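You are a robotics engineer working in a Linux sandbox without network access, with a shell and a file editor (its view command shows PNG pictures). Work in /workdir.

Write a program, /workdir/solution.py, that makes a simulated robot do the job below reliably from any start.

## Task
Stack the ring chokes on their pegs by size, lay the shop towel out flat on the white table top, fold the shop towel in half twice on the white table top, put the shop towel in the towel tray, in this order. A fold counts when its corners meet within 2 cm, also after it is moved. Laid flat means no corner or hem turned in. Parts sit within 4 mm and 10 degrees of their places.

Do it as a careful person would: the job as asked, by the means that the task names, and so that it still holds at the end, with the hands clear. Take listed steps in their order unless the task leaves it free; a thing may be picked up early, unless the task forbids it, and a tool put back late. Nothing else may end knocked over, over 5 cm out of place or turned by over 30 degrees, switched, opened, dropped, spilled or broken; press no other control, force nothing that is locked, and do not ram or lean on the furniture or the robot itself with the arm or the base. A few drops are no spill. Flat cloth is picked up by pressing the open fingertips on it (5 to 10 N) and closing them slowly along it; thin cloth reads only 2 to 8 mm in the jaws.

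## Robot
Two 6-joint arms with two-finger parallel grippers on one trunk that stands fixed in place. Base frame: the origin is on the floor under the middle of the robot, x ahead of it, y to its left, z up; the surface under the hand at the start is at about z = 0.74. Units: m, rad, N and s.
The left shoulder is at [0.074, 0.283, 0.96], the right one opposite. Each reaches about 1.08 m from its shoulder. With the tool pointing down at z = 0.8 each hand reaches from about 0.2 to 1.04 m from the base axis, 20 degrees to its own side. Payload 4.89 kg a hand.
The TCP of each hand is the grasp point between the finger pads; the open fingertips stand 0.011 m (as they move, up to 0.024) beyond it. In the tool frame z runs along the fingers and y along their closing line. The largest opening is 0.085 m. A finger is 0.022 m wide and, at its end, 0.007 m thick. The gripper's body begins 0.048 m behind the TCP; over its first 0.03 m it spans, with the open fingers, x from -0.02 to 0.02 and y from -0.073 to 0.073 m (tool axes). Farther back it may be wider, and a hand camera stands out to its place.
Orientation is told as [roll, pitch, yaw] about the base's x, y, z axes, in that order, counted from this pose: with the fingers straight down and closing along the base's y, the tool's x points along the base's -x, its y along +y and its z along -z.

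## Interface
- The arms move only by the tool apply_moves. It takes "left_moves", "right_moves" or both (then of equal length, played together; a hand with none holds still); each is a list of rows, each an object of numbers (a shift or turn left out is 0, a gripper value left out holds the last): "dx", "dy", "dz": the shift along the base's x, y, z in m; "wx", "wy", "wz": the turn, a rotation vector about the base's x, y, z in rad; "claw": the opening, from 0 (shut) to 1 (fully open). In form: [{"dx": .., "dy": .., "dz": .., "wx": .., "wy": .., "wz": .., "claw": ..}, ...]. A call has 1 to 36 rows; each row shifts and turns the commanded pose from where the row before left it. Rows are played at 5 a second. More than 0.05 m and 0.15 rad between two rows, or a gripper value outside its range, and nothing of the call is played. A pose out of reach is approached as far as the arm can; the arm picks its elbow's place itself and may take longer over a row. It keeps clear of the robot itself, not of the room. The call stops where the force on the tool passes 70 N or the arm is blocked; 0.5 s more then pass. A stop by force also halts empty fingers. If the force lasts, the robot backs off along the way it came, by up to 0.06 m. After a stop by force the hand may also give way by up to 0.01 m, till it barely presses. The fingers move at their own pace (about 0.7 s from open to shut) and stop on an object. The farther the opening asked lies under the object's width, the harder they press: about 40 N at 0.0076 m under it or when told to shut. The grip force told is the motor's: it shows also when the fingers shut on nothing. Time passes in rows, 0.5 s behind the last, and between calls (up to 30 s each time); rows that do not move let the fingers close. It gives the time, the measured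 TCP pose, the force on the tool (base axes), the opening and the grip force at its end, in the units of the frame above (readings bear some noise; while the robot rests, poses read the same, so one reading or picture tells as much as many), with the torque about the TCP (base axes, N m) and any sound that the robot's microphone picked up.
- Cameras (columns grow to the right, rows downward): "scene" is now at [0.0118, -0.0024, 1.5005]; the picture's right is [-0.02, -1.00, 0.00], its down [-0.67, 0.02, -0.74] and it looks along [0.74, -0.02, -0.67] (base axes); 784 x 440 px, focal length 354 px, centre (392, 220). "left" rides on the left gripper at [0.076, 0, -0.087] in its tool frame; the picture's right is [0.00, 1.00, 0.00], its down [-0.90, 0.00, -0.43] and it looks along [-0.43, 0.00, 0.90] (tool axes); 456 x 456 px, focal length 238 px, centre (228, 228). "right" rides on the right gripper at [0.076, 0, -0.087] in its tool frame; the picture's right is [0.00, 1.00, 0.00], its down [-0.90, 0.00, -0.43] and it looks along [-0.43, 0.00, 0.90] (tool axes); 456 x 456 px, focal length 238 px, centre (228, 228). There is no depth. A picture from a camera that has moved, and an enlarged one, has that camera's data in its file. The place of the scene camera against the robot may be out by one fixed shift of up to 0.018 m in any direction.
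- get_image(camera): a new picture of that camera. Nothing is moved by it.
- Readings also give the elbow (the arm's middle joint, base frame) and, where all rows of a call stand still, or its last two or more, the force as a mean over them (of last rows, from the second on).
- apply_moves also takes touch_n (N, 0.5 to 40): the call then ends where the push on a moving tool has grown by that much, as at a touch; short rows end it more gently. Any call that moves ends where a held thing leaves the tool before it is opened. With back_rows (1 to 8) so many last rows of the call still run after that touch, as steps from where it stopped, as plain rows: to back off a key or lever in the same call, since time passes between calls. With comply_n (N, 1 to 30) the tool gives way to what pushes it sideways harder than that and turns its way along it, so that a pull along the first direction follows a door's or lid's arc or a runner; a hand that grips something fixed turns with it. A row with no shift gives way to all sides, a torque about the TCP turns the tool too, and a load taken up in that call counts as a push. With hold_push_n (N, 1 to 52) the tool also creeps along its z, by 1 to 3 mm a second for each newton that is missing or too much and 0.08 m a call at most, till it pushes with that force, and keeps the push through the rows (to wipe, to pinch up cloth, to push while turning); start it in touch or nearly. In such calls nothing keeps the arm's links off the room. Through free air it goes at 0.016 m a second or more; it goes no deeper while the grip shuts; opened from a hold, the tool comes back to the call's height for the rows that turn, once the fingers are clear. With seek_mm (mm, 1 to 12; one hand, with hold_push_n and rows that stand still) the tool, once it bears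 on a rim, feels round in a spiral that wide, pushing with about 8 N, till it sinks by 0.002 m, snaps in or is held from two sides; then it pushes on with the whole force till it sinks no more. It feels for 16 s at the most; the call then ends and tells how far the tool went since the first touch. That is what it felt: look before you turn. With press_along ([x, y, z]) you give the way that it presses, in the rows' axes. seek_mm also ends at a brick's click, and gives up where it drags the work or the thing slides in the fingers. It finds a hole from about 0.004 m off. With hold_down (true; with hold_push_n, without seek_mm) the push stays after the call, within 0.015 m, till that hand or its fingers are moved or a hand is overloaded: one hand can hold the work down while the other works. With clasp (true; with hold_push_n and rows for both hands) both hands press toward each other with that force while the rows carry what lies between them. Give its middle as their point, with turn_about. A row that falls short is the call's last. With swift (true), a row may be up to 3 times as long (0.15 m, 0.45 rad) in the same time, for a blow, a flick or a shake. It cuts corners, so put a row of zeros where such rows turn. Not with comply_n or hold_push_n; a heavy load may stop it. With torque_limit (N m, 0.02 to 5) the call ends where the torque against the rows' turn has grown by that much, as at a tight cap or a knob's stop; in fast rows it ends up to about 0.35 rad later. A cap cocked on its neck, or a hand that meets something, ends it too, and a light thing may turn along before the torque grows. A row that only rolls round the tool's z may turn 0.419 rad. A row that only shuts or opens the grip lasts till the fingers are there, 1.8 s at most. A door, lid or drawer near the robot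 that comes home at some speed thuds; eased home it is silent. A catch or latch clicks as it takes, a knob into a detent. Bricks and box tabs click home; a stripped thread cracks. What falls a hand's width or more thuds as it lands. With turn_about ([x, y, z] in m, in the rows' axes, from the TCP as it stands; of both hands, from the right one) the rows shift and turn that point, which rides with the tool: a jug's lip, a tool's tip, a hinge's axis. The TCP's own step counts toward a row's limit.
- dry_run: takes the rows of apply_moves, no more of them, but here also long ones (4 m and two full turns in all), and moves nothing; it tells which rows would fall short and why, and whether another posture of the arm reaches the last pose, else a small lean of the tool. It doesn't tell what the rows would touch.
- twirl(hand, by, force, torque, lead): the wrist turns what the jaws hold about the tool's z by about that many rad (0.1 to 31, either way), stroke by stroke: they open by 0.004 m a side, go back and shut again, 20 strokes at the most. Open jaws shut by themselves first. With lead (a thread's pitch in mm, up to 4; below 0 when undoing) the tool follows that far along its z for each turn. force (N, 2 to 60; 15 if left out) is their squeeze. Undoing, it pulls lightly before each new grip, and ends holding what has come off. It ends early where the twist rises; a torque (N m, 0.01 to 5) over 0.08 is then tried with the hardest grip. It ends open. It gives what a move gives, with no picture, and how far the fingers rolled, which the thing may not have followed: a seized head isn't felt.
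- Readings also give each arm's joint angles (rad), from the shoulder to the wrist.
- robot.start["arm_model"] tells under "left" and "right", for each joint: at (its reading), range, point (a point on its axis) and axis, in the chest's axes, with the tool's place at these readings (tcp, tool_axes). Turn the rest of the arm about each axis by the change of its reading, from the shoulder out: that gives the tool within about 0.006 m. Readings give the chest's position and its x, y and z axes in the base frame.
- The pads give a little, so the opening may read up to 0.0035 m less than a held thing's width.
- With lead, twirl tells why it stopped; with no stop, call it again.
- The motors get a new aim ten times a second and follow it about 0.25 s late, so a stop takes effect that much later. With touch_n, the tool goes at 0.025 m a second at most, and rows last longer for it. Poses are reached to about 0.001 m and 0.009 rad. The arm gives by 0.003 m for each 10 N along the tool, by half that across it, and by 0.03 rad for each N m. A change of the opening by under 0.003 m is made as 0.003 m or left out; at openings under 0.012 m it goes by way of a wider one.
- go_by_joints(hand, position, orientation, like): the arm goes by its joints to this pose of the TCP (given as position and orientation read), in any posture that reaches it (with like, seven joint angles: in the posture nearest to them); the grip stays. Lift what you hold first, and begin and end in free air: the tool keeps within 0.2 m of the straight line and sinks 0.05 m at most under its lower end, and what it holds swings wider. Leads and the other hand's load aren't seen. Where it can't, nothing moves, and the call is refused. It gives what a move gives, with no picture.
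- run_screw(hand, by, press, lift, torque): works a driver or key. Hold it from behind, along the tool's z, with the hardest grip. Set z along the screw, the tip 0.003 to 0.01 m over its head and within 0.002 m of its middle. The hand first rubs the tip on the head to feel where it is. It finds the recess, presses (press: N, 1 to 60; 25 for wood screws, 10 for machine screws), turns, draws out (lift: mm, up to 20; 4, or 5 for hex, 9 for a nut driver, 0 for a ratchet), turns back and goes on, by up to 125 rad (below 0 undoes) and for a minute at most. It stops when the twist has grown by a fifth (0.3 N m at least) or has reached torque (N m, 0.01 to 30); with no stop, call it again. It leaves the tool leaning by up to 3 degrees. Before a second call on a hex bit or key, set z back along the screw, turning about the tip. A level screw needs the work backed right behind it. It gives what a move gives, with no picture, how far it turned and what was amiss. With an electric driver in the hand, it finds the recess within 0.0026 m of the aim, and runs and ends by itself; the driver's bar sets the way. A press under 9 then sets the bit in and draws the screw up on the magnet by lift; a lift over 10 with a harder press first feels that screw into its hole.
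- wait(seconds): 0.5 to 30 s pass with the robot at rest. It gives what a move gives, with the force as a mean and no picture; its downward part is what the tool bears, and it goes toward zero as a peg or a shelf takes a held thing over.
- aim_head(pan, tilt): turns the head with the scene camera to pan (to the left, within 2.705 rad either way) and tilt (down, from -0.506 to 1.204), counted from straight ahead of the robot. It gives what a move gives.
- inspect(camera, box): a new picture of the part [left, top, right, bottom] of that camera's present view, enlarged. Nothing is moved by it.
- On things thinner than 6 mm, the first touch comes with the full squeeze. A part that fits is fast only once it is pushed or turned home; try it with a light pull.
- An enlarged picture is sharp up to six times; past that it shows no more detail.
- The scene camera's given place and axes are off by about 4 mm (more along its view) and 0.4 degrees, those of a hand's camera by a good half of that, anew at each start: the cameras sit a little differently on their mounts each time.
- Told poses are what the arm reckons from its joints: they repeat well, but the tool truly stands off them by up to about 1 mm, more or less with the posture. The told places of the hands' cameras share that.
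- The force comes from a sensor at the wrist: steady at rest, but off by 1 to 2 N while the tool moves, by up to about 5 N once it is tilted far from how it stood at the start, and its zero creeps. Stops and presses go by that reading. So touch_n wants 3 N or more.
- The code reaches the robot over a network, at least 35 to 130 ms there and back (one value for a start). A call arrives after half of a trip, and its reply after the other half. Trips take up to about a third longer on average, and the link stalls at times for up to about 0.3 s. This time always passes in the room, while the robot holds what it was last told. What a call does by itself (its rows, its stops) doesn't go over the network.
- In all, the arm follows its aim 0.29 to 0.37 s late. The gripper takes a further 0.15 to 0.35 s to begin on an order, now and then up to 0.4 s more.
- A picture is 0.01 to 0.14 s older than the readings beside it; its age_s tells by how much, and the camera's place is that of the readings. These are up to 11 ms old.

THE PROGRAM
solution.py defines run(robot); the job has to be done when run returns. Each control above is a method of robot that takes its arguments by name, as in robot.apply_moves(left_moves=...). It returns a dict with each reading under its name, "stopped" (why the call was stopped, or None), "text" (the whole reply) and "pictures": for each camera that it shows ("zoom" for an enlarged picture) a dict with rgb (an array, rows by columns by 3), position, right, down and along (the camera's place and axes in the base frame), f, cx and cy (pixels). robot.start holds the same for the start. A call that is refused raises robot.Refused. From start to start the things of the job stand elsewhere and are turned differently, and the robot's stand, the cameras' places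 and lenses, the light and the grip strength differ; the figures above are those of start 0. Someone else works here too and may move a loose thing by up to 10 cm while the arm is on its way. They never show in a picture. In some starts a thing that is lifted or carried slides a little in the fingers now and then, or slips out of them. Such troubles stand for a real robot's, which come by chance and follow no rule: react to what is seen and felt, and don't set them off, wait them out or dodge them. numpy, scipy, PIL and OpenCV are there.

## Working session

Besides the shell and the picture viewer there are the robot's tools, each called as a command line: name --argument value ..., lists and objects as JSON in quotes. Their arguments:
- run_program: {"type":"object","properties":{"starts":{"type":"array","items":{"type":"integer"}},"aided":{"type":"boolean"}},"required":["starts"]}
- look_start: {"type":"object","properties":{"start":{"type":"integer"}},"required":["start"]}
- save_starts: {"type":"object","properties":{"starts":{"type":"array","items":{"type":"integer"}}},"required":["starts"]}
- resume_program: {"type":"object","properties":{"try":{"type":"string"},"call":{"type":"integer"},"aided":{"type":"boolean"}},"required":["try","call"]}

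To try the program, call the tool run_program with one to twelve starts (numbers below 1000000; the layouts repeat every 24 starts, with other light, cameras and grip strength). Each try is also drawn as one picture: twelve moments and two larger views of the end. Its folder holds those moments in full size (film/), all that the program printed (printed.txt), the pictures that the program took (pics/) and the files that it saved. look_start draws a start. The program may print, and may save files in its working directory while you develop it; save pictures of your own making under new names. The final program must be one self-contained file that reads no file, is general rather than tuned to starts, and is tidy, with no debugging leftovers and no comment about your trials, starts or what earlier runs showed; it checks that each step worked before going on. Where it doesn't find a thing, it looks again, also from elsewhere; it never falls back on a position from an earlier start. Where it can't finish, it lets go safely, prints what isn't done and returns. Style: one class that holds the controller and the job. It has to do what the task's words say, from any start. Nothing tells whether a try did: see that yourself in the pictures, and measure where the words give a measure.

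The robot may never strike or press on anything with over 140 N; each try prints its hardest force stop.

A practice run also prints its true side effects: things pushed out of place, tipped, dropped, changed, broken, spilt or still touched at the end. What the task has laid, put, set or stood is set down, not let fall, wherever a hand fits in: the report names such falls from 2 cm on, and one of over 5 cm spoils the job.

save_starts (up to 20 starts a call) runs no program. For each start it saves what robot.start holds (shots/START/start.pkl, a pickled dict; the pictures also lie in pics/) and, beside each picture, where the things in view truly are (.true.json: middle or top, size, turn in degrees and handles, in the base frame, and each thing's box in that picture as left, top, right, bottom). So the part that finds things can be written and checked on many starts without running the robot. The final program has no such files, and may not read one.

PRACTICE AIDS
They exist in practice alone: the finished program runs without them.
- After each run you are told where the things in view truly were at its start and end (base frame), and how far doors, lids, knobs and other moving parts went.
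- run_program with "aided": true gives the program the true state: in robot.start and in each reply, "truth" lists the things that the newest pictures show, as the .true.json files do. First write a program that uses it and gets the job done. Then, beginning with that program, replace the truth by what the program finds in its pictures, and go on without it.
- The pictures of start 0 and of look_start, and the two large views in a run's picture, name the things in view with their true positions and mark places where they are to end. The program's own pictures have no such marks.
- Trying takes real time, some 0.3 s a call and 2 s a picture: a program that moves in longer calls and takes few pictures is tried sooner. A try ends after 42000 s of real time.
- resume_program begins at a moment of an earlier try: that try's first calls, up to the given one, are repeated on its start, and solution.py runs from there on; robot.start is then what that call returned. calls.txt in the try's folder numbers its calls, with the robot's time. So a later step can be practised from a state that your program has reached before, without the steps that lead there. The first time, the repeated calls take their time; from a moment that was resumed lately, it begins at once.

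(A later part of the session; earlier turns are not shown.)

```bash
cd /workdir; for s in 34 35 36 37 38 40; do echo "=== $s"; sed -n '/^RINGS/,$p' runs/025_start$s/log.txt | grep -v -E '^  (press|slid|ends|taut)' | cut -c1-230 | grep -v "^{"; done
```

```text
=== 34
RINGS t288 n171  727 open 0.45 maxgap 415 [[696,-48,741],[717,-272,741],[1051,-263,741],[1031,-48,741]]
  felt 0.5896 0.5903 [-0.1  2.7 -1.8]
  shape [-107. -122. -118. -123.] 0.455 [9. 1. 1. 3.] 33 open 0.45 true-seen [[-12,-26,0],[-6,-7,0],[-9,4,0],[-13,-13,0]]
  take t329 n195 l:w2.4 [593,58,751] lean0.96 r:w2.4 [593,-141,749] lean0.95 open 0.5 maxgap 430 [[580,51,759],[582,-168,755],[896,-240,741],[912,-50,741]]
  laid t353 n204 l:w2.4 [960,89,764] lean0.18 r:w2.4 [960,-294,763] lean0.00 open 0.91 maxgap 543 [[957,82,779],[960,-320,776],[640,-344,741],[631,112,741]]
  shape [ 101. -110.  100. -114.] 0.988 [0. 3. 3. 5.] 14 open 0.99 true-seen [[0,0,0],[-1,-4,0],[1,-2,3],[4,1,0]]
  shape [ -8. -14.  -4.  -4.] 0.987 [1. 0. 3. 2.] 13 open 1.0 true-seen [[0,0,0],[-6,-3,10],[3,-7,0],[3,0,0]]
  draw back 0.016
  shape [ -0. -17.  -8.  -4.] 0.989 [1. 0. 3. 2.] 13 open 1.0 true-seen [[-1,0,0],[-8,-1,11],[4,-6,0],[3,0,0]]
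  take t420 n235 l:w1.6 [594,65,750] lean0.96 r:w2.0 [593,-245,749] lean0.95 open 1.0 maxgap 576 [[1027,-293,741],[575,-259,762],[591,83,751],[1039,59,741]]
  laid t437 n243 l:w1.6 [1032,89,765] lean0.48 r:w2.0 [1031,-239,765] lean0.26 open 0.95 maxgap 577 [[608,-287,741],[1025,-251,786],[1030,107,768],[594,66,746]]
  shape [-2. -3. -4. -7.] 0.996 [4. 5. 3. 2.] 14 open 1.0 true-seen [[-3,0,5],[-1,-5,0],[5,-4,0],[3,0,0]]
FLAT t445 n247  1812 open 1.0 maxgap 589 [[609,-287,741],[1069,-247,741],[1050,104,741],[594,66,746]]
  take t469 n260 l:w2.0 [593,59,749] lean0.95 r:w1.6 [593,-251,749] lean0.95 open 0.99 maxgap 584 [[586,-275,755],[1040,-252,742],[1035,99,741],[585,75,754]]
  plan [ 997.   74. 1018. -239.  579.   78.  580. -271. 1036. -248. 1033.   99.   -1.]
  over t475 n264 l:w2.0 [997,73,766] lean0.36 r:w1.6 [1017,-239,765] lean0.21 open 0.52 maxgap 363 [[1015,-263,774],[1040,-252,742],[1035,99,741],[994,90,774]]
  folded [  7. -16.   4.  -5.] 0.998 [5. 8. 5. 2.] 10 t483 n268  open 0.52 maxgap 360 [[1042,-261,742],[1040,-252,741],[1035,99,741],[1022,92,743]]
  folded [-8.  5. -6. 16.] 1.016 [5. 3. 2. 1.] 15 t504 n278  open 0.52 maxgap 361 [[604,-141,741],[615,-141,741],[965,-132,741],[956,-120,743]]
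  take t529 n291 l:w2.4 [594,65,749] lean0.95 r:w2.4 [593,-117,749] lean0.95 open 0.51 maxgap 360 [[579,-138,761],[588,-139,753],[939,-137,741],[929,-126,743]]
  plan [ 908.   70.  907. -116.  582.   86.  577. -137.  935. -134.  950.   90.   -1.]
  over t533 n295 l:w2.4 [907,71,766] lean0.01 r:w2.4 [907,-116,765] lean0.01 open 0.26 maxgap 32 [[908,-137,784],[907,-137,773],[939,-137,741],[929,-126,743]]
  folded [  -0. -180.   -8. -168.] 0.509 [8. 3. 3. 1.] 22 t541 n299  open 0.26 maxgap 16 [[940,-135,744],[924,-136,746],[939,-137,741],[929,-126,743]]
  folded [ -2.  -5. -10.   8.] 1.011 [9. 3. 3. 1.] 22 t541 n300  open 0.26 maxgap 16 [[940,-135,744],[924,-136,746],[939,-137,741],[929,-126,743]]
FOLDED t541 n300  2444 open 0.26 maxgap 16 [[940,-135,744],[924,-136,746],[939,-137,741],[929,-126,743]]
  folded [ -1.  -4. -10.   8.] 1.011 [8. 3. 3. 1.] 22 t541 n302  open 0.26 maxgap 16 [[940,-135,744],[924,-136,746],[939,-137,741],[929,-126,743]]
  tray [ 712. -577.  146.  128.  235.] [0.707, -0.58, 0.757] -76.0
  tray [ 691. -215.  129.  129.  250.] [0.669, -0.221, 0.744] -75.0
  take t602 n326 l:w3.6 [593,157,750] lean0.96 r:w4.0 [592,-27,749] lean0.95 open 0.24 maxgap 18 [[737,-45,744],[719,-45,746],[736,-47,741],[727,-35,743]]
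  hang t611 n330 l:w3.6 [785,-125,960] lean0.55 r:w4.0 [785,-313,959] lean0.54 open 0.08 maxgap 17 [[797,-329,817],[809,-326,838],[792,-323,803],[797,-322,827]]
  in t617 n334 l:w3.6 [630,-126,767] lean0.41 r:w4.0 [629,-313,766] lean0.41 open 0.2 maxgap 21 [[760,-329,748],[742,-327,750],[758,-318,745],[742,-318,746]]
  within [-2. -4.]
  folded [ -6.  -8. -10. -11.] 0.966 [12.  3.  1. 13.] 12 t624 n342  open 0.26 maxgap 21 [[760,-328,748],[743,-327,750],[758,-317,745],[742,-318,746]]
  tray [ 690. -215.  130.  129.  252.] [0.669, -0.221, 0.744] -75.0
  tray [  814.  -549.   127.    42. -1334.] [0.708, -0.578, 0.757] -76.0
  tray [ 709. -578.  143.  127.  233.] [0.701, -0.582, 0.757] -77.0
The job is done.
END t649 n352  3266 open 0.26 maxgap 21 [[784,-693,748],[767,-692,750],[783,-683,745],[766,-682,746]]
=== 35
RINGS t310 n174  788 open 0.45 maxgap 416 [[673,-93,741],[726,-323,741],[1050,-268,741],[1005,-57,741]]
  felt 0.5898 0.5918 [-0.8 -2.4 -1.7]
  shape [ -96. -121. -114. -123.] 0.468 [9. 1. 1. 2.] 34 open 0.45 true-seen [[-12,-23,0],[-5,-2,0],[-16,9,0],[-15,-12,0]]
  take t366 n203 l:w2.9 [592,56,749] lean0.95 r:w2.0 [593,-161,749] lean0.96 open 0.51 maxgap 443 [[578,54,759],[584,-182,755],[889,-262,741],[903,-69,741]]
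  laid t390 n211 l:w2.4 [962,88,763] lean0.18 r:w2.0 [962,-298,761] lean0.00 open 0.86 maxgap 524 [[958,87,781],[962,-319,772],[638,-328,741],[646,42,743]]
  shape [  55. -107.   72. -104.] 0.938 [5. 2. 3. 9.] 19 open 0.93 true-seen [[6,-33,2],[-3,3,0],[-4,0,1],[2,-29,3]]
  shape [ -7. -35.   4. -40.] 0.943 [1. 3. 6. 9.] 15 open 0.93 true-seen [[0,2,0],[-2,2,0],[-32,-5,3],[-49,-10,2]]
  take t442 n235 l:w2.0 [593,65,748] lean0.95 r:w1.5 [593,-238,748] lean0.95 open 0.93 maxgap 534 [[973,-284,744],[581,-255,756],[588,86,752],[951,65,743]]
  laid t460 n243 l:w2.0 [1033,88,765] lean0.51 r:w1.5 [1033,-230,764] lean0.30 open 0.97 maxgap 576 [[591,-261,741],[1028,-247,779],[1032,110,768],[595,90,745]]
  shape [-0.  6.  1. -1.] 1.024 [2. 8. 3. 2.] 14 open 1.0 true-seen [[-3,2,4],[-3,1,0],[-7,0,4],[-1,1,0]]
  draw back 0.015
  shape [ 2.  4. -2. -2.] 1.018 [2. 2. 2. 3.] 13 open 1.0 true-seen [[-3,1,4],[-3,2,0],[-6,1,4],[-1,0,0]]
FLAT t484 n254  1940 open 1.0 maxgap 588 [[607,-262,741],[1067,-247,745],[1070,101,741],[611,90,745]]
  take t508 n267 l:w2.0 [593,67,749] lean0.96 r:w2.0 [593,-241,749] lean0.95 open 1.0 maxgap 584 [[583,-262,756],[1036,-244,745],[1035,108,741],[586,88,754]]
  plan [ 998.   80. 1020. -231.  580.   87.  578. -262. 1042. -244. 1036.  108.   -2.]
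  over t514 n271 l:w2.0 [998,80,766] lean0.32 r:w2.0 [1019,-230,765] lean0.23 open 0.52 maxgap 360 [[1016,-251,776],[1036,-244,745],[1035,108,741],[996,102,772]]
  folded [ 13. -16.   6.  -3.] 1.02 [5. 5. 4. 2.] 13 t522 n275  open 0.52 maxgap 358 [[1042,-250,744],[1036,-244,742],[1035,108,741],[1021,103,743]]
  folded [-4.  5. -1. 20.] 1.043 [6. 3. 2. 0.] 16 t544 n285  open 0.52 maxgap 361 [[607,-136,744],[614,-131,742],[968,-132,741],[962,-118,743]]
  take t570 n298 l:w2.9 [593,66,748] lean0.95 r:w2.9 [594,-116,749] lean0.95 open 0.52 maxgap 358 [[576,-132,762],[583,-128,756],[934,-134,741],[928,-120,743]]
  plan [ 905.   72.  907. -113.  583.   85.  578. -136.  936. -131.  955.   96.   -2.]
  over t574 n302 l:w2.9 [905,72,765] lean0.00 r:w2.9 [906,-114,765] lean0.01 open 0.26 maxgap 29 [[907,-130,785],[906,-126,778],[934,-134,741],[928,-120,743]]
  folded [   6. -180.   -6. -175.] 0.513 [10.  0.  7.  1.] 19 t582 n306  open 0.27 maxgap 19 [[943,-131,741],[932,-126,745],[934,-134,741],[928,-120,742]]
  folded [ 5. -5. -6. -1.] 1.02 [10.  0.  7.  1.] 19 t582 n307  open 0.27 maxgap 19 [[943,-131,741],[932,-126,745],[934,-134,741],[928,-120,742]]
FOLDED t582 n307  2543 open 0.27 maxgap 19 [[943,-131,741],[932,-126,745],[934,-134,741],[928,-120,742]]
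  folded [ 5. -4. -6. -1.] 1.019 [10.  0.  7.  1.] 19 t582 n309  open 0.27 maxgap 19 [[943,-131,741],[932,-126,745],[934,-134,741],[928,-120,742]]
  tray [ 801. -543.  151.  131.    0.] [0.795, -0.537, 0.757] -90.0
  tray [ 798. -218.  152.  134.   14.] [0.793, -0.216, 0.744] -90.0
  take t643 n333 l:w10.8 [593,153,749] lean0.95 r:w6.8 [593,-34,748] lean0.95 open 0.25 maxgap 19 [[740,-44,742],[727,-39,745],[731,-47,741],[725,-33,742]]
  draw back 0.06
  take t693 n356 l:w9.7 [593,150,748] lean0.95 r:w7.9 [594,-32,748] lean0.95 open 0.25 maxgap 18 [[740,-46,742],[726,-42,745],[733,-47,741],[727,-34,743]]
  hang t703 n360 l:w9.7 [916,-131,966] lean0.64 r:w4.0 [915,-317,966] lean0.54 open 0.06 maxgap 22 [[911,-330,821],[928,-326,838],[907,-334,824],[912,-318,826]]
  in t709 n364 l:w9.7 [753,-132,765] lean0.40 r:w4.0 [754,-317,765] lean0.41 open 0.21 maxgap 14 [[871,-329,748],[869,-324,750],[861,-331,745],[863,-317,747]]
  within [-47.  -5.]
  folded [ 10. -12. -11.   8.] 1.053 [4. 1. 7. 7.] 16 t717 n372  open 0.27 maxgap 15 [[871,-329,748],[868,-324,750],[860,-331,745],[863,-316,747]]
  tray [ 798. -217.  152.  133.    9.] [0.793, -0.216, 0.744] -90.0
  tray [ 802. -545.  152.  130.    9.] [0.795, -0.54, 0.757] -90.0
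The job is done.
END t734 n378  3679 open 0.27 maxgap 15 [[873,-653,748],[871,-649,750],[862,-656,745],[865,-641,747]]
=== 36
RINGS t292 n176  692 open 0.46 maxgap 416 [[622,-159,741],[731,-370,741],[1031,-237,741],[935,-40,741]]
  felt 0.5892 0.5868 [-1.4  1.7 -0.4]
  shape [ -97. -120. -115. -125.] 0.472 [9. 4. 1. 1.] 33 open 0.46 true-seen [[1,-22,0],[7,-1,0],[-9,10,0],[-4,-6,0]]
  take t348 n205 l:w2.3 [593,56,749] lean0.96 r:w2.0 [592,-158,748] lean0.95 open 0.52 maxgap 453 [[578,50,759],[581,-174,758],[901,-267,741],[902,-74,741]]
  laid t372 n214 l:w2.3 [957,85,762] lean0.15 r:w2.0 [957,-312,761] lean0.00 open 0.88 maxgap 526 [[954,79,781],[958,-327,777],[624,-330,741],[639,45,745]]
  shape [  57. -106.   70. -105.] 0.936 [ 7.  2.  2. 11.] 20 open 0.92 true-seen [[6,-30,7],[5,3,0],[6,3,0],[5,-27,3]]
  shape [ -4. -38.   1. -30.] 0.938 [ 2.  3.  7. 11.] 16 open 0.93 true-seen [[3,1,0],[3,1,4],[-23,-1,3],[-49,1,4]]
  take t437 n245 l:w2.0 [593,58,748] lean0.95 r:w1.6 [592,-251,749] lean0.95 open 0.93 maxgap 533 [[976,-290,744],[586,-271,754],[589,77,751],[959,64,745]]
  laid t456 n253 l:w2.0 [1028,85,764] lean0.47 r:w1.6 [1027,-235,764] lean0.27 open 0.98 maxgap 577 [[587,-269,741],[1026,-254,773],[1027,105,768],[588,83,745]]
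  shape [ 1. -2.  1.  2.] 1.022 [4. 2. 5. 3.] 15 open 1.0 true-seen [[2,1,4],[3,1,0],[4,2,0],[1,5,0]]
  draw back 0.018
  shape [ 1.  1. -1. -3.] 1.018 [2. 3. 5. 2.] 14 open 1.0 true-seen [[-1,1,4],[4,1,0],[4,2,1],[2,4,0]]
FLAT t479 n264  1870 open 1.0 maxgap 590 [[606,-269,741],[1065,-253,742],[1067,99,741],[608,83,745]]
  take t502 n277 l:w1.6 [593,62,748] lean0.95 r:w1.6 [592,-249,749] lean0.95 open 1.0 maxgap 585 [[586,-268,754],[1039,-246,742],[1033,109,741],[593,75,749]]
  plan [ 997.   77. 1018. -238.  576.   82.  576. -268. 1034. -248. 1032.  105.    2.]
  over t508 n281 l:w1.6 [997,77,766] lean0.33 r:w1.6 [1018,-237,764] lean0.24 open 0.52 maxgap 366 [[1017,-257,773],[1039,-246,742],[1034,109,741],[998,89,766]]
  folded [  7. -13.  10.  -4.] 1.016 [6. 6. 5. 2.] 13 t517 n285  open 0.52 maxgap 364 [[1044,-255,742],[1039,-246,741],[1034,109,741],[1017,93,743]]
  folded [-11.  10.  -3.  19.] 1.032 [5. 5. 7. 3.] 14 t538 n295  open 0.51 maxgap 365 [[608,-161,743],[618,-156,741],[972,-137,741],[956,-122,743]]
  take t562 n308 l:w2.3 [592,41,749] lean0.95 r:w2.9 [592,-142,748] lean0.95 open 0.51 maxgap 361 [[577,-159,761],[586,-154,754],[938,-160,741],[922,-143,743]]
  plan [ 904.   46.  909. -141.  585.   61.  574. -162.  935. -159.  949.   68.    2.]
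  over t567 n312 l:w2.0 [904,46,765] lean0.03 r:w2.9 [908,-142,765] lean0.01 open 0.26 maxgap 31 [[909,-158,785],[908,-154,775],[938,-160,741],[922,-143,743]]
  folded [  -2. -160.   -5. -180.] 0.513 [7. 5. 1. 3.] 28 t575 n316  open 0.27 maxgap 26 [[944,-156,758],[928,-153,759],[938,-160,741],[922,-143,742]]
  folded [-1. 15. -5. -7.] 1.019 [6. 4. 2. 4.] 28 t575 n317  open 0.27 maxgap 26 [[944,-156,758],[928,-153,759],[938,-160,741],[922,-143,742]]
FOLDED t575 n317  2470 open 0.27 maxgap 26 [[944,-156,758],[928,-153,759],[938,-160,741],[922,-143,742]]
  folded [-1. 15. -5. -6.] 1.019 [6. 4. 2. 4.] 28 t575 n319  open 0.27 maxgap 26 [[944,-156,758],[928,-153,759],[938,-160,741],[922,-143,742]]
  tray [ 790. -542.  150.  130.    0.] [0.795, -0.536, 0.757] -90.0
  tray [ 792. -218.  150.  132.    0.] [0.793, -0.214, 0.744] -90.0
  take t635 n343 l:w3.6 [593,152,749] lean0.95 r:w6.5 [593,-26,748] lean0.95 open 0.24 maxgap 28 [[738,-35,753],[721,-31,757],[729,-38,741],[713,-22,742]]
  hang t645 n347 l:w3.6 [908,-136,978] lean0.63 r:w5.9 [907,-318,977] lean0.54 open 0.07 maxgap 28 [[920,-320,829],[925,-316,852],[906,-336,841],[906,-318,859]]
  in t652 n351 l:w3.6 [734,-138,765] lean0.41 r:w5.9 [734,-318,763] lean0.41 open 0.2 maxgap 54 [[860,-319,745],[850,-315,747],[821,-335,745],[807,-310,746]]
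  within [-29.  -3.]
  folded [  4. -15. -12. -20.] 0.973 [ 4.  7.  1. 16.] 14 t660 n359  open 0.26 maxgap 52 [[858,-318,745],[844,-315,747],[820,-334,745],[807,-309,746]]
  tray [ 791. -218.  151.  132.    0.] [0.793, -0.214, 0.744] -90.0
  tray [ 790. -548.  150.  128.    0.] [0.795, -0.542, 0.757] -90.0
The job is done.
END t676 n365  3284 open 0.26 maxgap 52 [[859,-647,745],[845,-644,747],[822,-663,745],[808,-638,746]]
=== 37
RINGS t455 n223  1243 open 0.46 maxgap 415 [[643,-43,741],[716,-266,741],[1034,-183,741],[970,25,741]]
  felt 0.5898 0.5888 [-2.7  3.1 -2.8]
  shape [ -98. -120. -114. -123.] 0.467 [8. 2. 1. 2.] 33 open 0.46 true-seen [[-5,-24,0],[1,-3,0],[-13,8,0],[-10,-12,0]]
  take t509 n252 l:w3.0 [592,51,749] lean0.95 r:w1.9 [592,-148,749] lean0.95 open 0.47 maxgap 414 [[576,47,759],[582,-184,760],[917,-187,741],[913,-33,741]]
  laid t534 n261 l:w3.0 [959,87,763] lean0.18 r:w1.9 [959,-285,762] lean0.00 open 0.85 maxgap 523 [[955,83,782],[958,-321,779],[634,-330,741],[651,13,743]]
  shape [  39. -106.   72. -100.] 0.922 [ 7.  3.  3. 11.] 21 open 0.91 true-seen [[16,-47,2],[1,1,0],[1,1,0],[3,-26,4]]
  shape [ -4. -34.   9. -59.] 0.938 [ 2.  1.  6. 11.] 18 open 0.92 true-seen [[2,1,0],[2,0,0],[-27,-2,4],[-56,-21,8]]
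  take t600 n292 l:w1.9 [594,59,748] lean0.95 r:w1.5 [593,-247,748] lean0.95 open 0.91 maxgap 538 [[976,-289,745],[581,-267,757],[584,79,755],[922,53,749]]
  laid t618 n300 l:w1.9 [1030,87,765] lean0.47 r:w1.5 [1030,-229,764] lean0.30 open 0.97 maxgap 572 [[589,-263,741],[1026,-249,779],[1024,108,776],[590,90,744]]
  shape [0. 7. 4. 5.] 1.024 [0. 3. 0. 2.] 14 open 1.0 true-seen [[3,0,3],[2,0,0],[-4,2,4],[-1,3,0]]
  draw back 0.016
  shape [ 1.  7. -0.  1.] 1.021 [0. 3. 0. 1.] 13 open 1.0 true-seen [[-1,1,3],[1,1,0],[-4,2,5],[-1,2,0]]
FLAT t642 n311  2427 open 1.0 maxgap 589 [[606,-263,741],[1067,-248,746],[1068,103,741],[608,90,744]]
  take t666 n324 l:w1.9 [594,68,749] lean0.95 r:w1.5 [593,-240,748] lean0.94 open 1.0 maxgap 583 [[587,-264,753],[1039,-244,746],[1034,111,741],[582,86,757]]
  plan [1005.   79. 1021. -232.  577.   88.  567. -259. 1042. -246. 1035.  109.    1.]
  over t672 n328 l:w1.9 [1004,79,765] lean0.36 r:w1.5 [1020,-232,765] lean0.24 open 0.52 maxgap 367 [[1018,-256,772],[1039,-244,746],[1034,111,741],[1000,97,778]]
  folded [  6. -10.  13.  -6.] 1.022 [4. 6. 8. 2.] 11 t680 n332  open 0.52 maxgap 365 [[1045,-254,744],[1039,-244,742],[1034,111,741],[1032,100,743]]
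  folded [-5. 12. -1.  2.] 1.031 [6. 5. 2. 7.] 10 t702 n342  open 0.52 maxgap 366 [[607,-149,743],[619,-144,742],[973,-131,741],[961,-129,743]]
  take t727 n355 l:w2.2 [593,54,748] lean0.95 r:w2.2 [594,-129,748] lean0.95 open 0.52 maxgap 364 [[580,-149,758],[591,-144,750],[943,-129,741],[932,-127,743]]
  draw back 0.032
  take t774 n378 l:w3.0 [593,57,749] lean0.95 r:w2.2 [593,-127,748] lean0.95 open 0.52 maxgap 364 [[579,-147,758],[590,-143,750],[943,-132,741],[931,-130,743]]
  plan [ 902.   70.  912. -117.  582.   76.  577. -146.  941. -133.  940.   94.    1.]
  over t778 n382 l:w3.0 [902,70,765] lean0.00 r:w2.2 [912,-116,766] lean0.00 open 0.26 maxgap 31 [[912,-137,782],[912,-132,769],[943,-133,741],[931,-130,743]]
  folded [  -2. -176.    2. -181.] 0.509 [3. 6. 0. 8.] 16 t786 n386  open 0.27 maxgap 17 [[947,-136,742],[930,-133,746],[943,-133,741],[931,-130,743]]
  folded [-3. -2.  2. -8.] 1.009 [4. 5. 1. 9.] 17 t786 n387  open 0.27 maxgap 17 [[947,-136,742],[930,-133,746],[943,-133,741],[931,-130,743]]
FOLDED t786 n387  3394 open 0.27 maxgap 17 [[947,-136,742],[930,-133,746],[943,-133,741],[931,-130,743]]
  folded [-3. -1.  2. -6.] 1.01 [4. 5. 1. 7.] 17 t786 n389  open 0.27 maxgap 17 [[947,-136,742],[930,-133,746],[943,-133,741],[931,-130,743]]
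  tray [ 793. -542.  151.  130.    0.] [0.794, -0.538, 0.757] -91.0
  tray [ 796. -216.  152.  132.    0.] [0.794, -0.214, 0.744] -90.0
  take t846 n413 l:w3.7 [593,151,749] lean0.95 r:w5.6 [593,-27,748] lean0.96 open 0.24 maxgap 18 [[736,-41,741],[718,-38,746],[728,-38,741],[719,-36,743]]
  hang t856 n417 l:w3.3 [913,-134,966] lean0.64 r:w5.2 [912,-316,964] lean0.55 open 0.08 maxgap 19 [[913,-324,819],[925,-320,840],[907,-325,827],[910,-324,839]]
  in t862 n421 l:w3.3 [753,-136,765] lean0.40 r:w5.2 [753,-316,764] lean0.40 open 0.19 maxgap 27 [[866,-328,745],[863,-324,747],[839,-327,745],[841,-324,746]]
  within [-54.  -3.]
  folded [-15. -20.  -9. -36.] 0.91 [ 3. 12.  3. 13.] 10 t870 n429  open 0.25 maxgap 27 [[866,-327,745],[863,-323,747],[839,-326,745],[841,-324,746]]
  tray [ 795. -215.  151.  133.    0.] [0.794, -0.214, 0.744] -90.0
  tray [ 797. -544.  151.  130.    0.] [0.797, -0.541, 0.757] -90.0
Stopped, as the shop towel does not lie folded in the tray. Not done: put it in the towel tray.
END t886 n435  4065 open 0.25 maxgap 26 [[868,-655,745],[863,-651,747],[842,-654,745],[843,-652,746]]
=== 38
RINGS t298 n173  764 open 0.46 maxgap 416 [[636,-152,741],[774,-342,741],[1052,-168,741],[927,12,741]]
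  felt 0.5904 0.5918 [-2.3  0.  -3.3]
  shape [ -96. -121. -114. -127.] 0.472 [7. 3. 1. 1.] 32 open 0.46 true-seen [[-2,-26,0],[-4,-3,0],[-18,2,0],[-7,-12,0]]
  take t340 n195 l:w2.9 [594,64,749] lean0.96 r:w2.0 [593,-147,748] lean0.95 open 0.47 maxgap 420 [[580,57,758],[579,-176,756],[912,-200,741],[910,-48,741]]
  laid t364 n203 l:w2.3 [962,90,763] lean0.18 r:w2.0 [962,-291,762] lean0.00 open 0.86 maxgap 524 [[959,83,780],[964,-321,779],[637,-330,741],[647,38,744]]
  shape [  54. -109.   72. -104.] 0.937 [6. 2. 2. 9.] 19 open 0.93 true-seen [[6,-36,3],[-4,0,0],[-3,-3,0],[2,-30,3]]
  shape [ -7. -35.   4. -40.] 0.941 [1. 3. 6. 5.] 16 open 0.93 true-seen [[-1,1,0],[-4,0,0],[-33,-7,3],[-53,-12,5]]
  take t417 n227 l:w2.0 [594,66,749] lean0.95 r:w2.0 [594,-237,749] lean0.96 open 0.92 maxgap 533 [[972,-284,744],[581,-256,758],[589,86,752],[946,66,746]]
  laid t435 n235 l:w2.0 [1033,91,765] lean0.48 r:w2.0 [1033,-225,764] lean0.30 open 0.96 maxgap 575 [[592,-262,741],[1028,-245,779],[1030,111,769],[594,90,747]]
  shape [-1.  5.  1. -3.] 1.019 [1. 4. 2. 2.] 14 open 1.0 true-seen [[-4,0,6],[-4,-2,0],[-8,-1,5],[-1,-1,0]]
FLAT t443 n239  1775 open 1.0 maxgap 590 [[597,-262,741],[1056,-245,746],[1057,108,741],[598,90,747]]
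  take t468 n252 l:w2.0 [594,68,749] lean0.95 r:w2.0 [593,-238,749] lean0.95 open 1.0 maxgap 584 [[581,-260,757],[1034,-244,746],[1035,108,741],[597,81,747]]
  plan [ 998.   81. 1019. -229.  581.   88.  575. -258. 1042. -243. 1036.  110.   -1.]
  over t474 n256 l:w2.0 [998,81,766] lean0.33 r:w2.0 [1019,-229,765] lean0.24 open 0.51 maxgap 360 [[1015,-251,779],[1034,-244,746],[1035,108,741],[1000,94,762]]
  folded [11. -6.  2. -3.] 1.016 [7. 0. 2. 3.] 11 t482 n260  open 0.52 maxgap 355 [[1046,-247,745],[1035,-245,743],[1035,108,741],[1015,101,743]]
  folded [-7.  0. -4. 24.] 1.039 [ 5.  5. 13.  1.] 15 t504 n270  open 0.52 maxgap 356 [[607,-139,746],[608,-131,743],[963,-131,741],[956,-112,743]]
  take t542 n290 l:w3.2 [594,68,748] lean0.95 r:w2.9 [594,-117,749] lean0.95 open 0.52 maxgap 354 [[577,-134,761],[580,-127,758],[931,-143,741],[924,-124,743]]
  plan [ 904.   67.  903. -121.  589.   87.  579. -138.  931. -141.  957.   85.   -1.]
  over t547 n294 l:w2.9 [903,66,766] lean0.00 r:w2.9 [903,-122,765] lean0.01 open 0.26 maxgap 30 [[903,-139,784],[902,-132,782],[930,-143,741],[924,-124,743]]
  folded [  -1. -156.  -12. -178.] 0.521 [7. 0. 4. 7.] 23 t555 n298  open 0.26 maxgap 20 [[934,-132,764],[929,-125,762],[930,-143,741],[924,-124,742]]
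  folded [ -2.  20. -13.  -3.] 1.035 [6. 0. 4. 6.] 23 t555 n299  open 0.26 maxgap 20 [[934,-132,764],[929,-125,762],[930,-143,741],[924,-124,742]]
FOLDED t555 n299  2446 open 0.26 maxgap 20 [[934,-132,764],[929,-125,762],[930,-143,741],[924,-124,742]]
  folded [ -1.  19. -12.  -4.] 1.035 [7. 0. 5. 7.] 23 t555 n301  open 0.26 maxgap 20 [[934,-132,764],[929,-125,762],[930,-143,741],[924,-124,742]]
  tray [ 801. -538.  151.  130.    0.] [0.795, -0.535, 0.757] -90.0
  tray [ 800. -213.  151.  133.   11.] [0.795, -0.213, 0.744] -90.0
  take t616 n325 l:w4.3 [593,145,748] lean0.95 r:w5.5 [592,-33,748] lean0.95 open 0.25 maxgap 15 [[737,-40,744],[729,-33,746],[733,-47,741],[730,-36,743]]
  hang t626 n329 l:w4.3 [916,-134,958] lean0.63 r:w4.9 [916,-315,957] lean0.55 open 0.07 maxgap 19 [[915,-317,810],[921,-310,823],[908,-324,812],[910,-312,814]]
  in t632 n333 l:w4.3 [763,-134,764] lean0.40 r:w4.9 [763,-315,764] lean0.40 open 0.2 maxgap 20 [[876,-323,746],[877,-316,747],[861,-328,745],[872,-317,745]]
  within [-48.  -3.]
  folded [ -2.  -5.  -9. -12.] 1.032 [ 8.  4. 10.  8.] 13 t640 n341  open 0.27 maxgap 19 [[875,-322,746],[876,-315,747],[861,-327,745],[871,-316,745]]
  tray [ 799. -213.  151.  133.    0.] [0.795, -0.213, 0.744] -90.0
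  tray [ 803. -538.  151.  130.    0.] [0.796, -0.536, 0.757] -90.0
The job is done.
END t656 n347  3257 open 0.27 maxgap 19 [[874,-647,746],[875,-640,747],[860,-652,745],[871,-641,745]]
=== 40
RINGS t335 n192  891 open 0.45 maxgap 415 [[650,-38,741],[718,-265,741],[1038,-185,741],[980,21,741]]
  felt 0.5896 0.5903 [-1.3 -1.7 -0.4]
  shape [ -99. -125. -118. -128.] 0.455 [7. 2. 2. 2.] 34 open 0.45 true-seen [[-8,-28,0],[1,-10,0],[-7,5,0],[-6,-14,0]]
  take t389 n221 l:w2.4 [593,52,750] lean0.96 r:w1.8 [593,-153,749] lean0.95 open 0.49 maxgap 410 [[579,47,759],[590,-183,758],[914,-190,741],[917,-29,741]]
  laid t414 n230 l:w2.4 [960,88,763] lean0.17 r:w1.8 [961,-291,762] lean0.00 open 0.89 maxgap 524 [[957,83,780],[963,-323,773],[623,-321,741],[641,53,745]]
  shape [  50. -111.   69. -107.] 0.917 [6. 3. 3. 9.] 18 open 0.94 true-seen [[6,-31,7],[0,-6,0],[4,-6,1],[7,-30,3]]
  shape [-11. -40.   0. -45.] 0.918 [ 2.  1.  6. 16.] 16 open 0.93 true-seen [[0,-1,0],[0,-6,0],[-26,-9,3],[-39,-11,2]]
  take t465 n254 l:w2.1 [592,65,749] lean0.95 r:w1.8 [592,-236,749] lean0.95 open 0.92 maxgap 534 [[974,-285,744],[581,-262,751],[587,83,753],[955,65,743]]
  laid t483 n262 l:w2.1 [1031,88,765] lean0.48 r:w1.8 [1031,-221,764] lean0.30 open 0.98 maxgap 575 [[592,-266,741],[1024,-248,777],[1029,107,770],[591,86,745]]
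  shape [-3.  2. -4. -9.] 0.992 [3. 3. 0. 3.] 14 open 1.0 true-seen [[-2,-2,4],[0,-6,0],[-3,-3,9],[6,-1,0]]
FLAT t491 n266  1979 open 1.0 maxgap 589 [[598,-261,741],[1056,-243,750],[1059,106,741],[601,91,745]]
  take t516 n279 l:w2.1 [592,70,749] lean0.95 r:w2.1 [593,-234,749] lean0.95 open 1.0 maxgap 584 [[585,-260,754],[1036,-241,750],[1035,112,741],[585,87,754]]
  plan [ 998.   84. 1019. -222.  579.   90.  579. -253. 1041. -238. 1031.  113.   -1.]
  over t521 n283 l:w1.8 [997,84,766] lean0.33 r:w2.1 [1019,-222,765] lean0.24 open 0.52 maxgap 361 [[1019,-249,774],[1036,-241,750],[1035,112,741],[994,101,776]]
  folded [  8. -14.   3.  -6.] 0.999 [5. 6. 1. 3.] 13 t530 n287  open 0.52 maxgap 359 [[1043,-247,747],[1039,-242,744],[1035,112,741],[1021,107,743]]
  folded [-8. -2. -4. 13.] 1.013 [5. 2. 3. 0.] 15 t551 n297  open 0.52 maxgap 359 [[606,-144,746],[612,-140,744],[965,-135,741],[959,-121,743]]
  take t576 n310 l:w2.4 [593,61,749] lean0.95 r:w2.8 [593,-118,749] lean0.95 open 0.53 maxgap 356 [[579,-142,761],[584,-139,756],[935,-142,741],[930,-128,743]]
  plan [ 905.   64.  904. -119.  582.   80.  579. -139.  929. -137.  949.   87.   -1.]
  over t581 n314 l:w2.4 [905,64,765] lean0.01 r:w2.8 [903,-119,765] lean0.00 open 0.26 maxgap 32 [[904,-143,783],[903,-140,779],[935,-142,741],[930,-128,743]]
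  folded [  -2. -178.   -3. -171.] 0.505 [8. 4. 5. 0.] 20 t589 n318  open 0.26 maxgap 16 [[936,-143,743],[926,-139,745],[935,-142,741],[930,-128,743]]
  folded [-3. -3. -3.  5.] 1.002 [8. 4. 5. 0.] 20 t589 n319  open 0.26 maxgap 16 [[936,-143,743],[926,-139,745],[935,-142,741],[930,-128,743]]
FOLDED t589 n319  2590 open 0.26 maxgap 16 [[936,-143,743],[926,-139,745],[935,-142,741],[930,-128,743]]
  folded [-3. -4. -3.  4.] 1.002 [10.  4.  5.  0.] 20 t589 n321  open 0.26 maxgap 16 [[936,-143,743],[926,-139,745],[935,-142,741],[930,-128,743]]
  tray [ 794. -530.  148.  128.    0.] [0.795, -0.535, 0.757] -90.0
  tray [ 794. -205.  150.  131.    0.] [0.794, -0.209, 0.744] -90.0
  take t650 n345 l:w3.5 [593,150,749] lean0.95 r:w4.6 [592,-28,749] lean0.95 open 0.25 maxgap 17 [[739,-45,743],[727,-42,745],[739,-43,741],[732,-29,743]]
  hang t659 n349 l:w3.5 [909,-121,959] lean0.54 r:w3.8 [909,-302,959] lean0.55 open 0.07 maxgap 23 [[918,-320,814],[918,-316,828],[906,-316,810],[921,-299,813]]
  in t665 n353 l:w3.5 [756,-123,766] lean0.40 r:w3.8 [755,-303,764] lean0.41 open 0.2 maxgap 24 [[867,-329,746],[857,-325,748],[863,-318,745],[864,-305,746]]
  within [-49. -10.]
  folded [ -1. -10.   1. -17.] 1.012 [14.  1.  5. 12.] 11 t673 n361  open 0.27 maxgap 24 [[867,-328,745],[858,-324,748],[863,-317,745],[864,-304,746]]
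  tray [ 793. -205.  149.  131.    0.] [0.794, -0.209, 0.744] -90.0
  tray [ 794. -526.  148.  128.    0.] [0.795, -0.532, 0.757] -90.0
The job is done.
END t689 n367  3454 open 0.27 maxgap 24 [[867,-652,745],[858,-648,748],[862,-641,745],[864,-628,746]]
```

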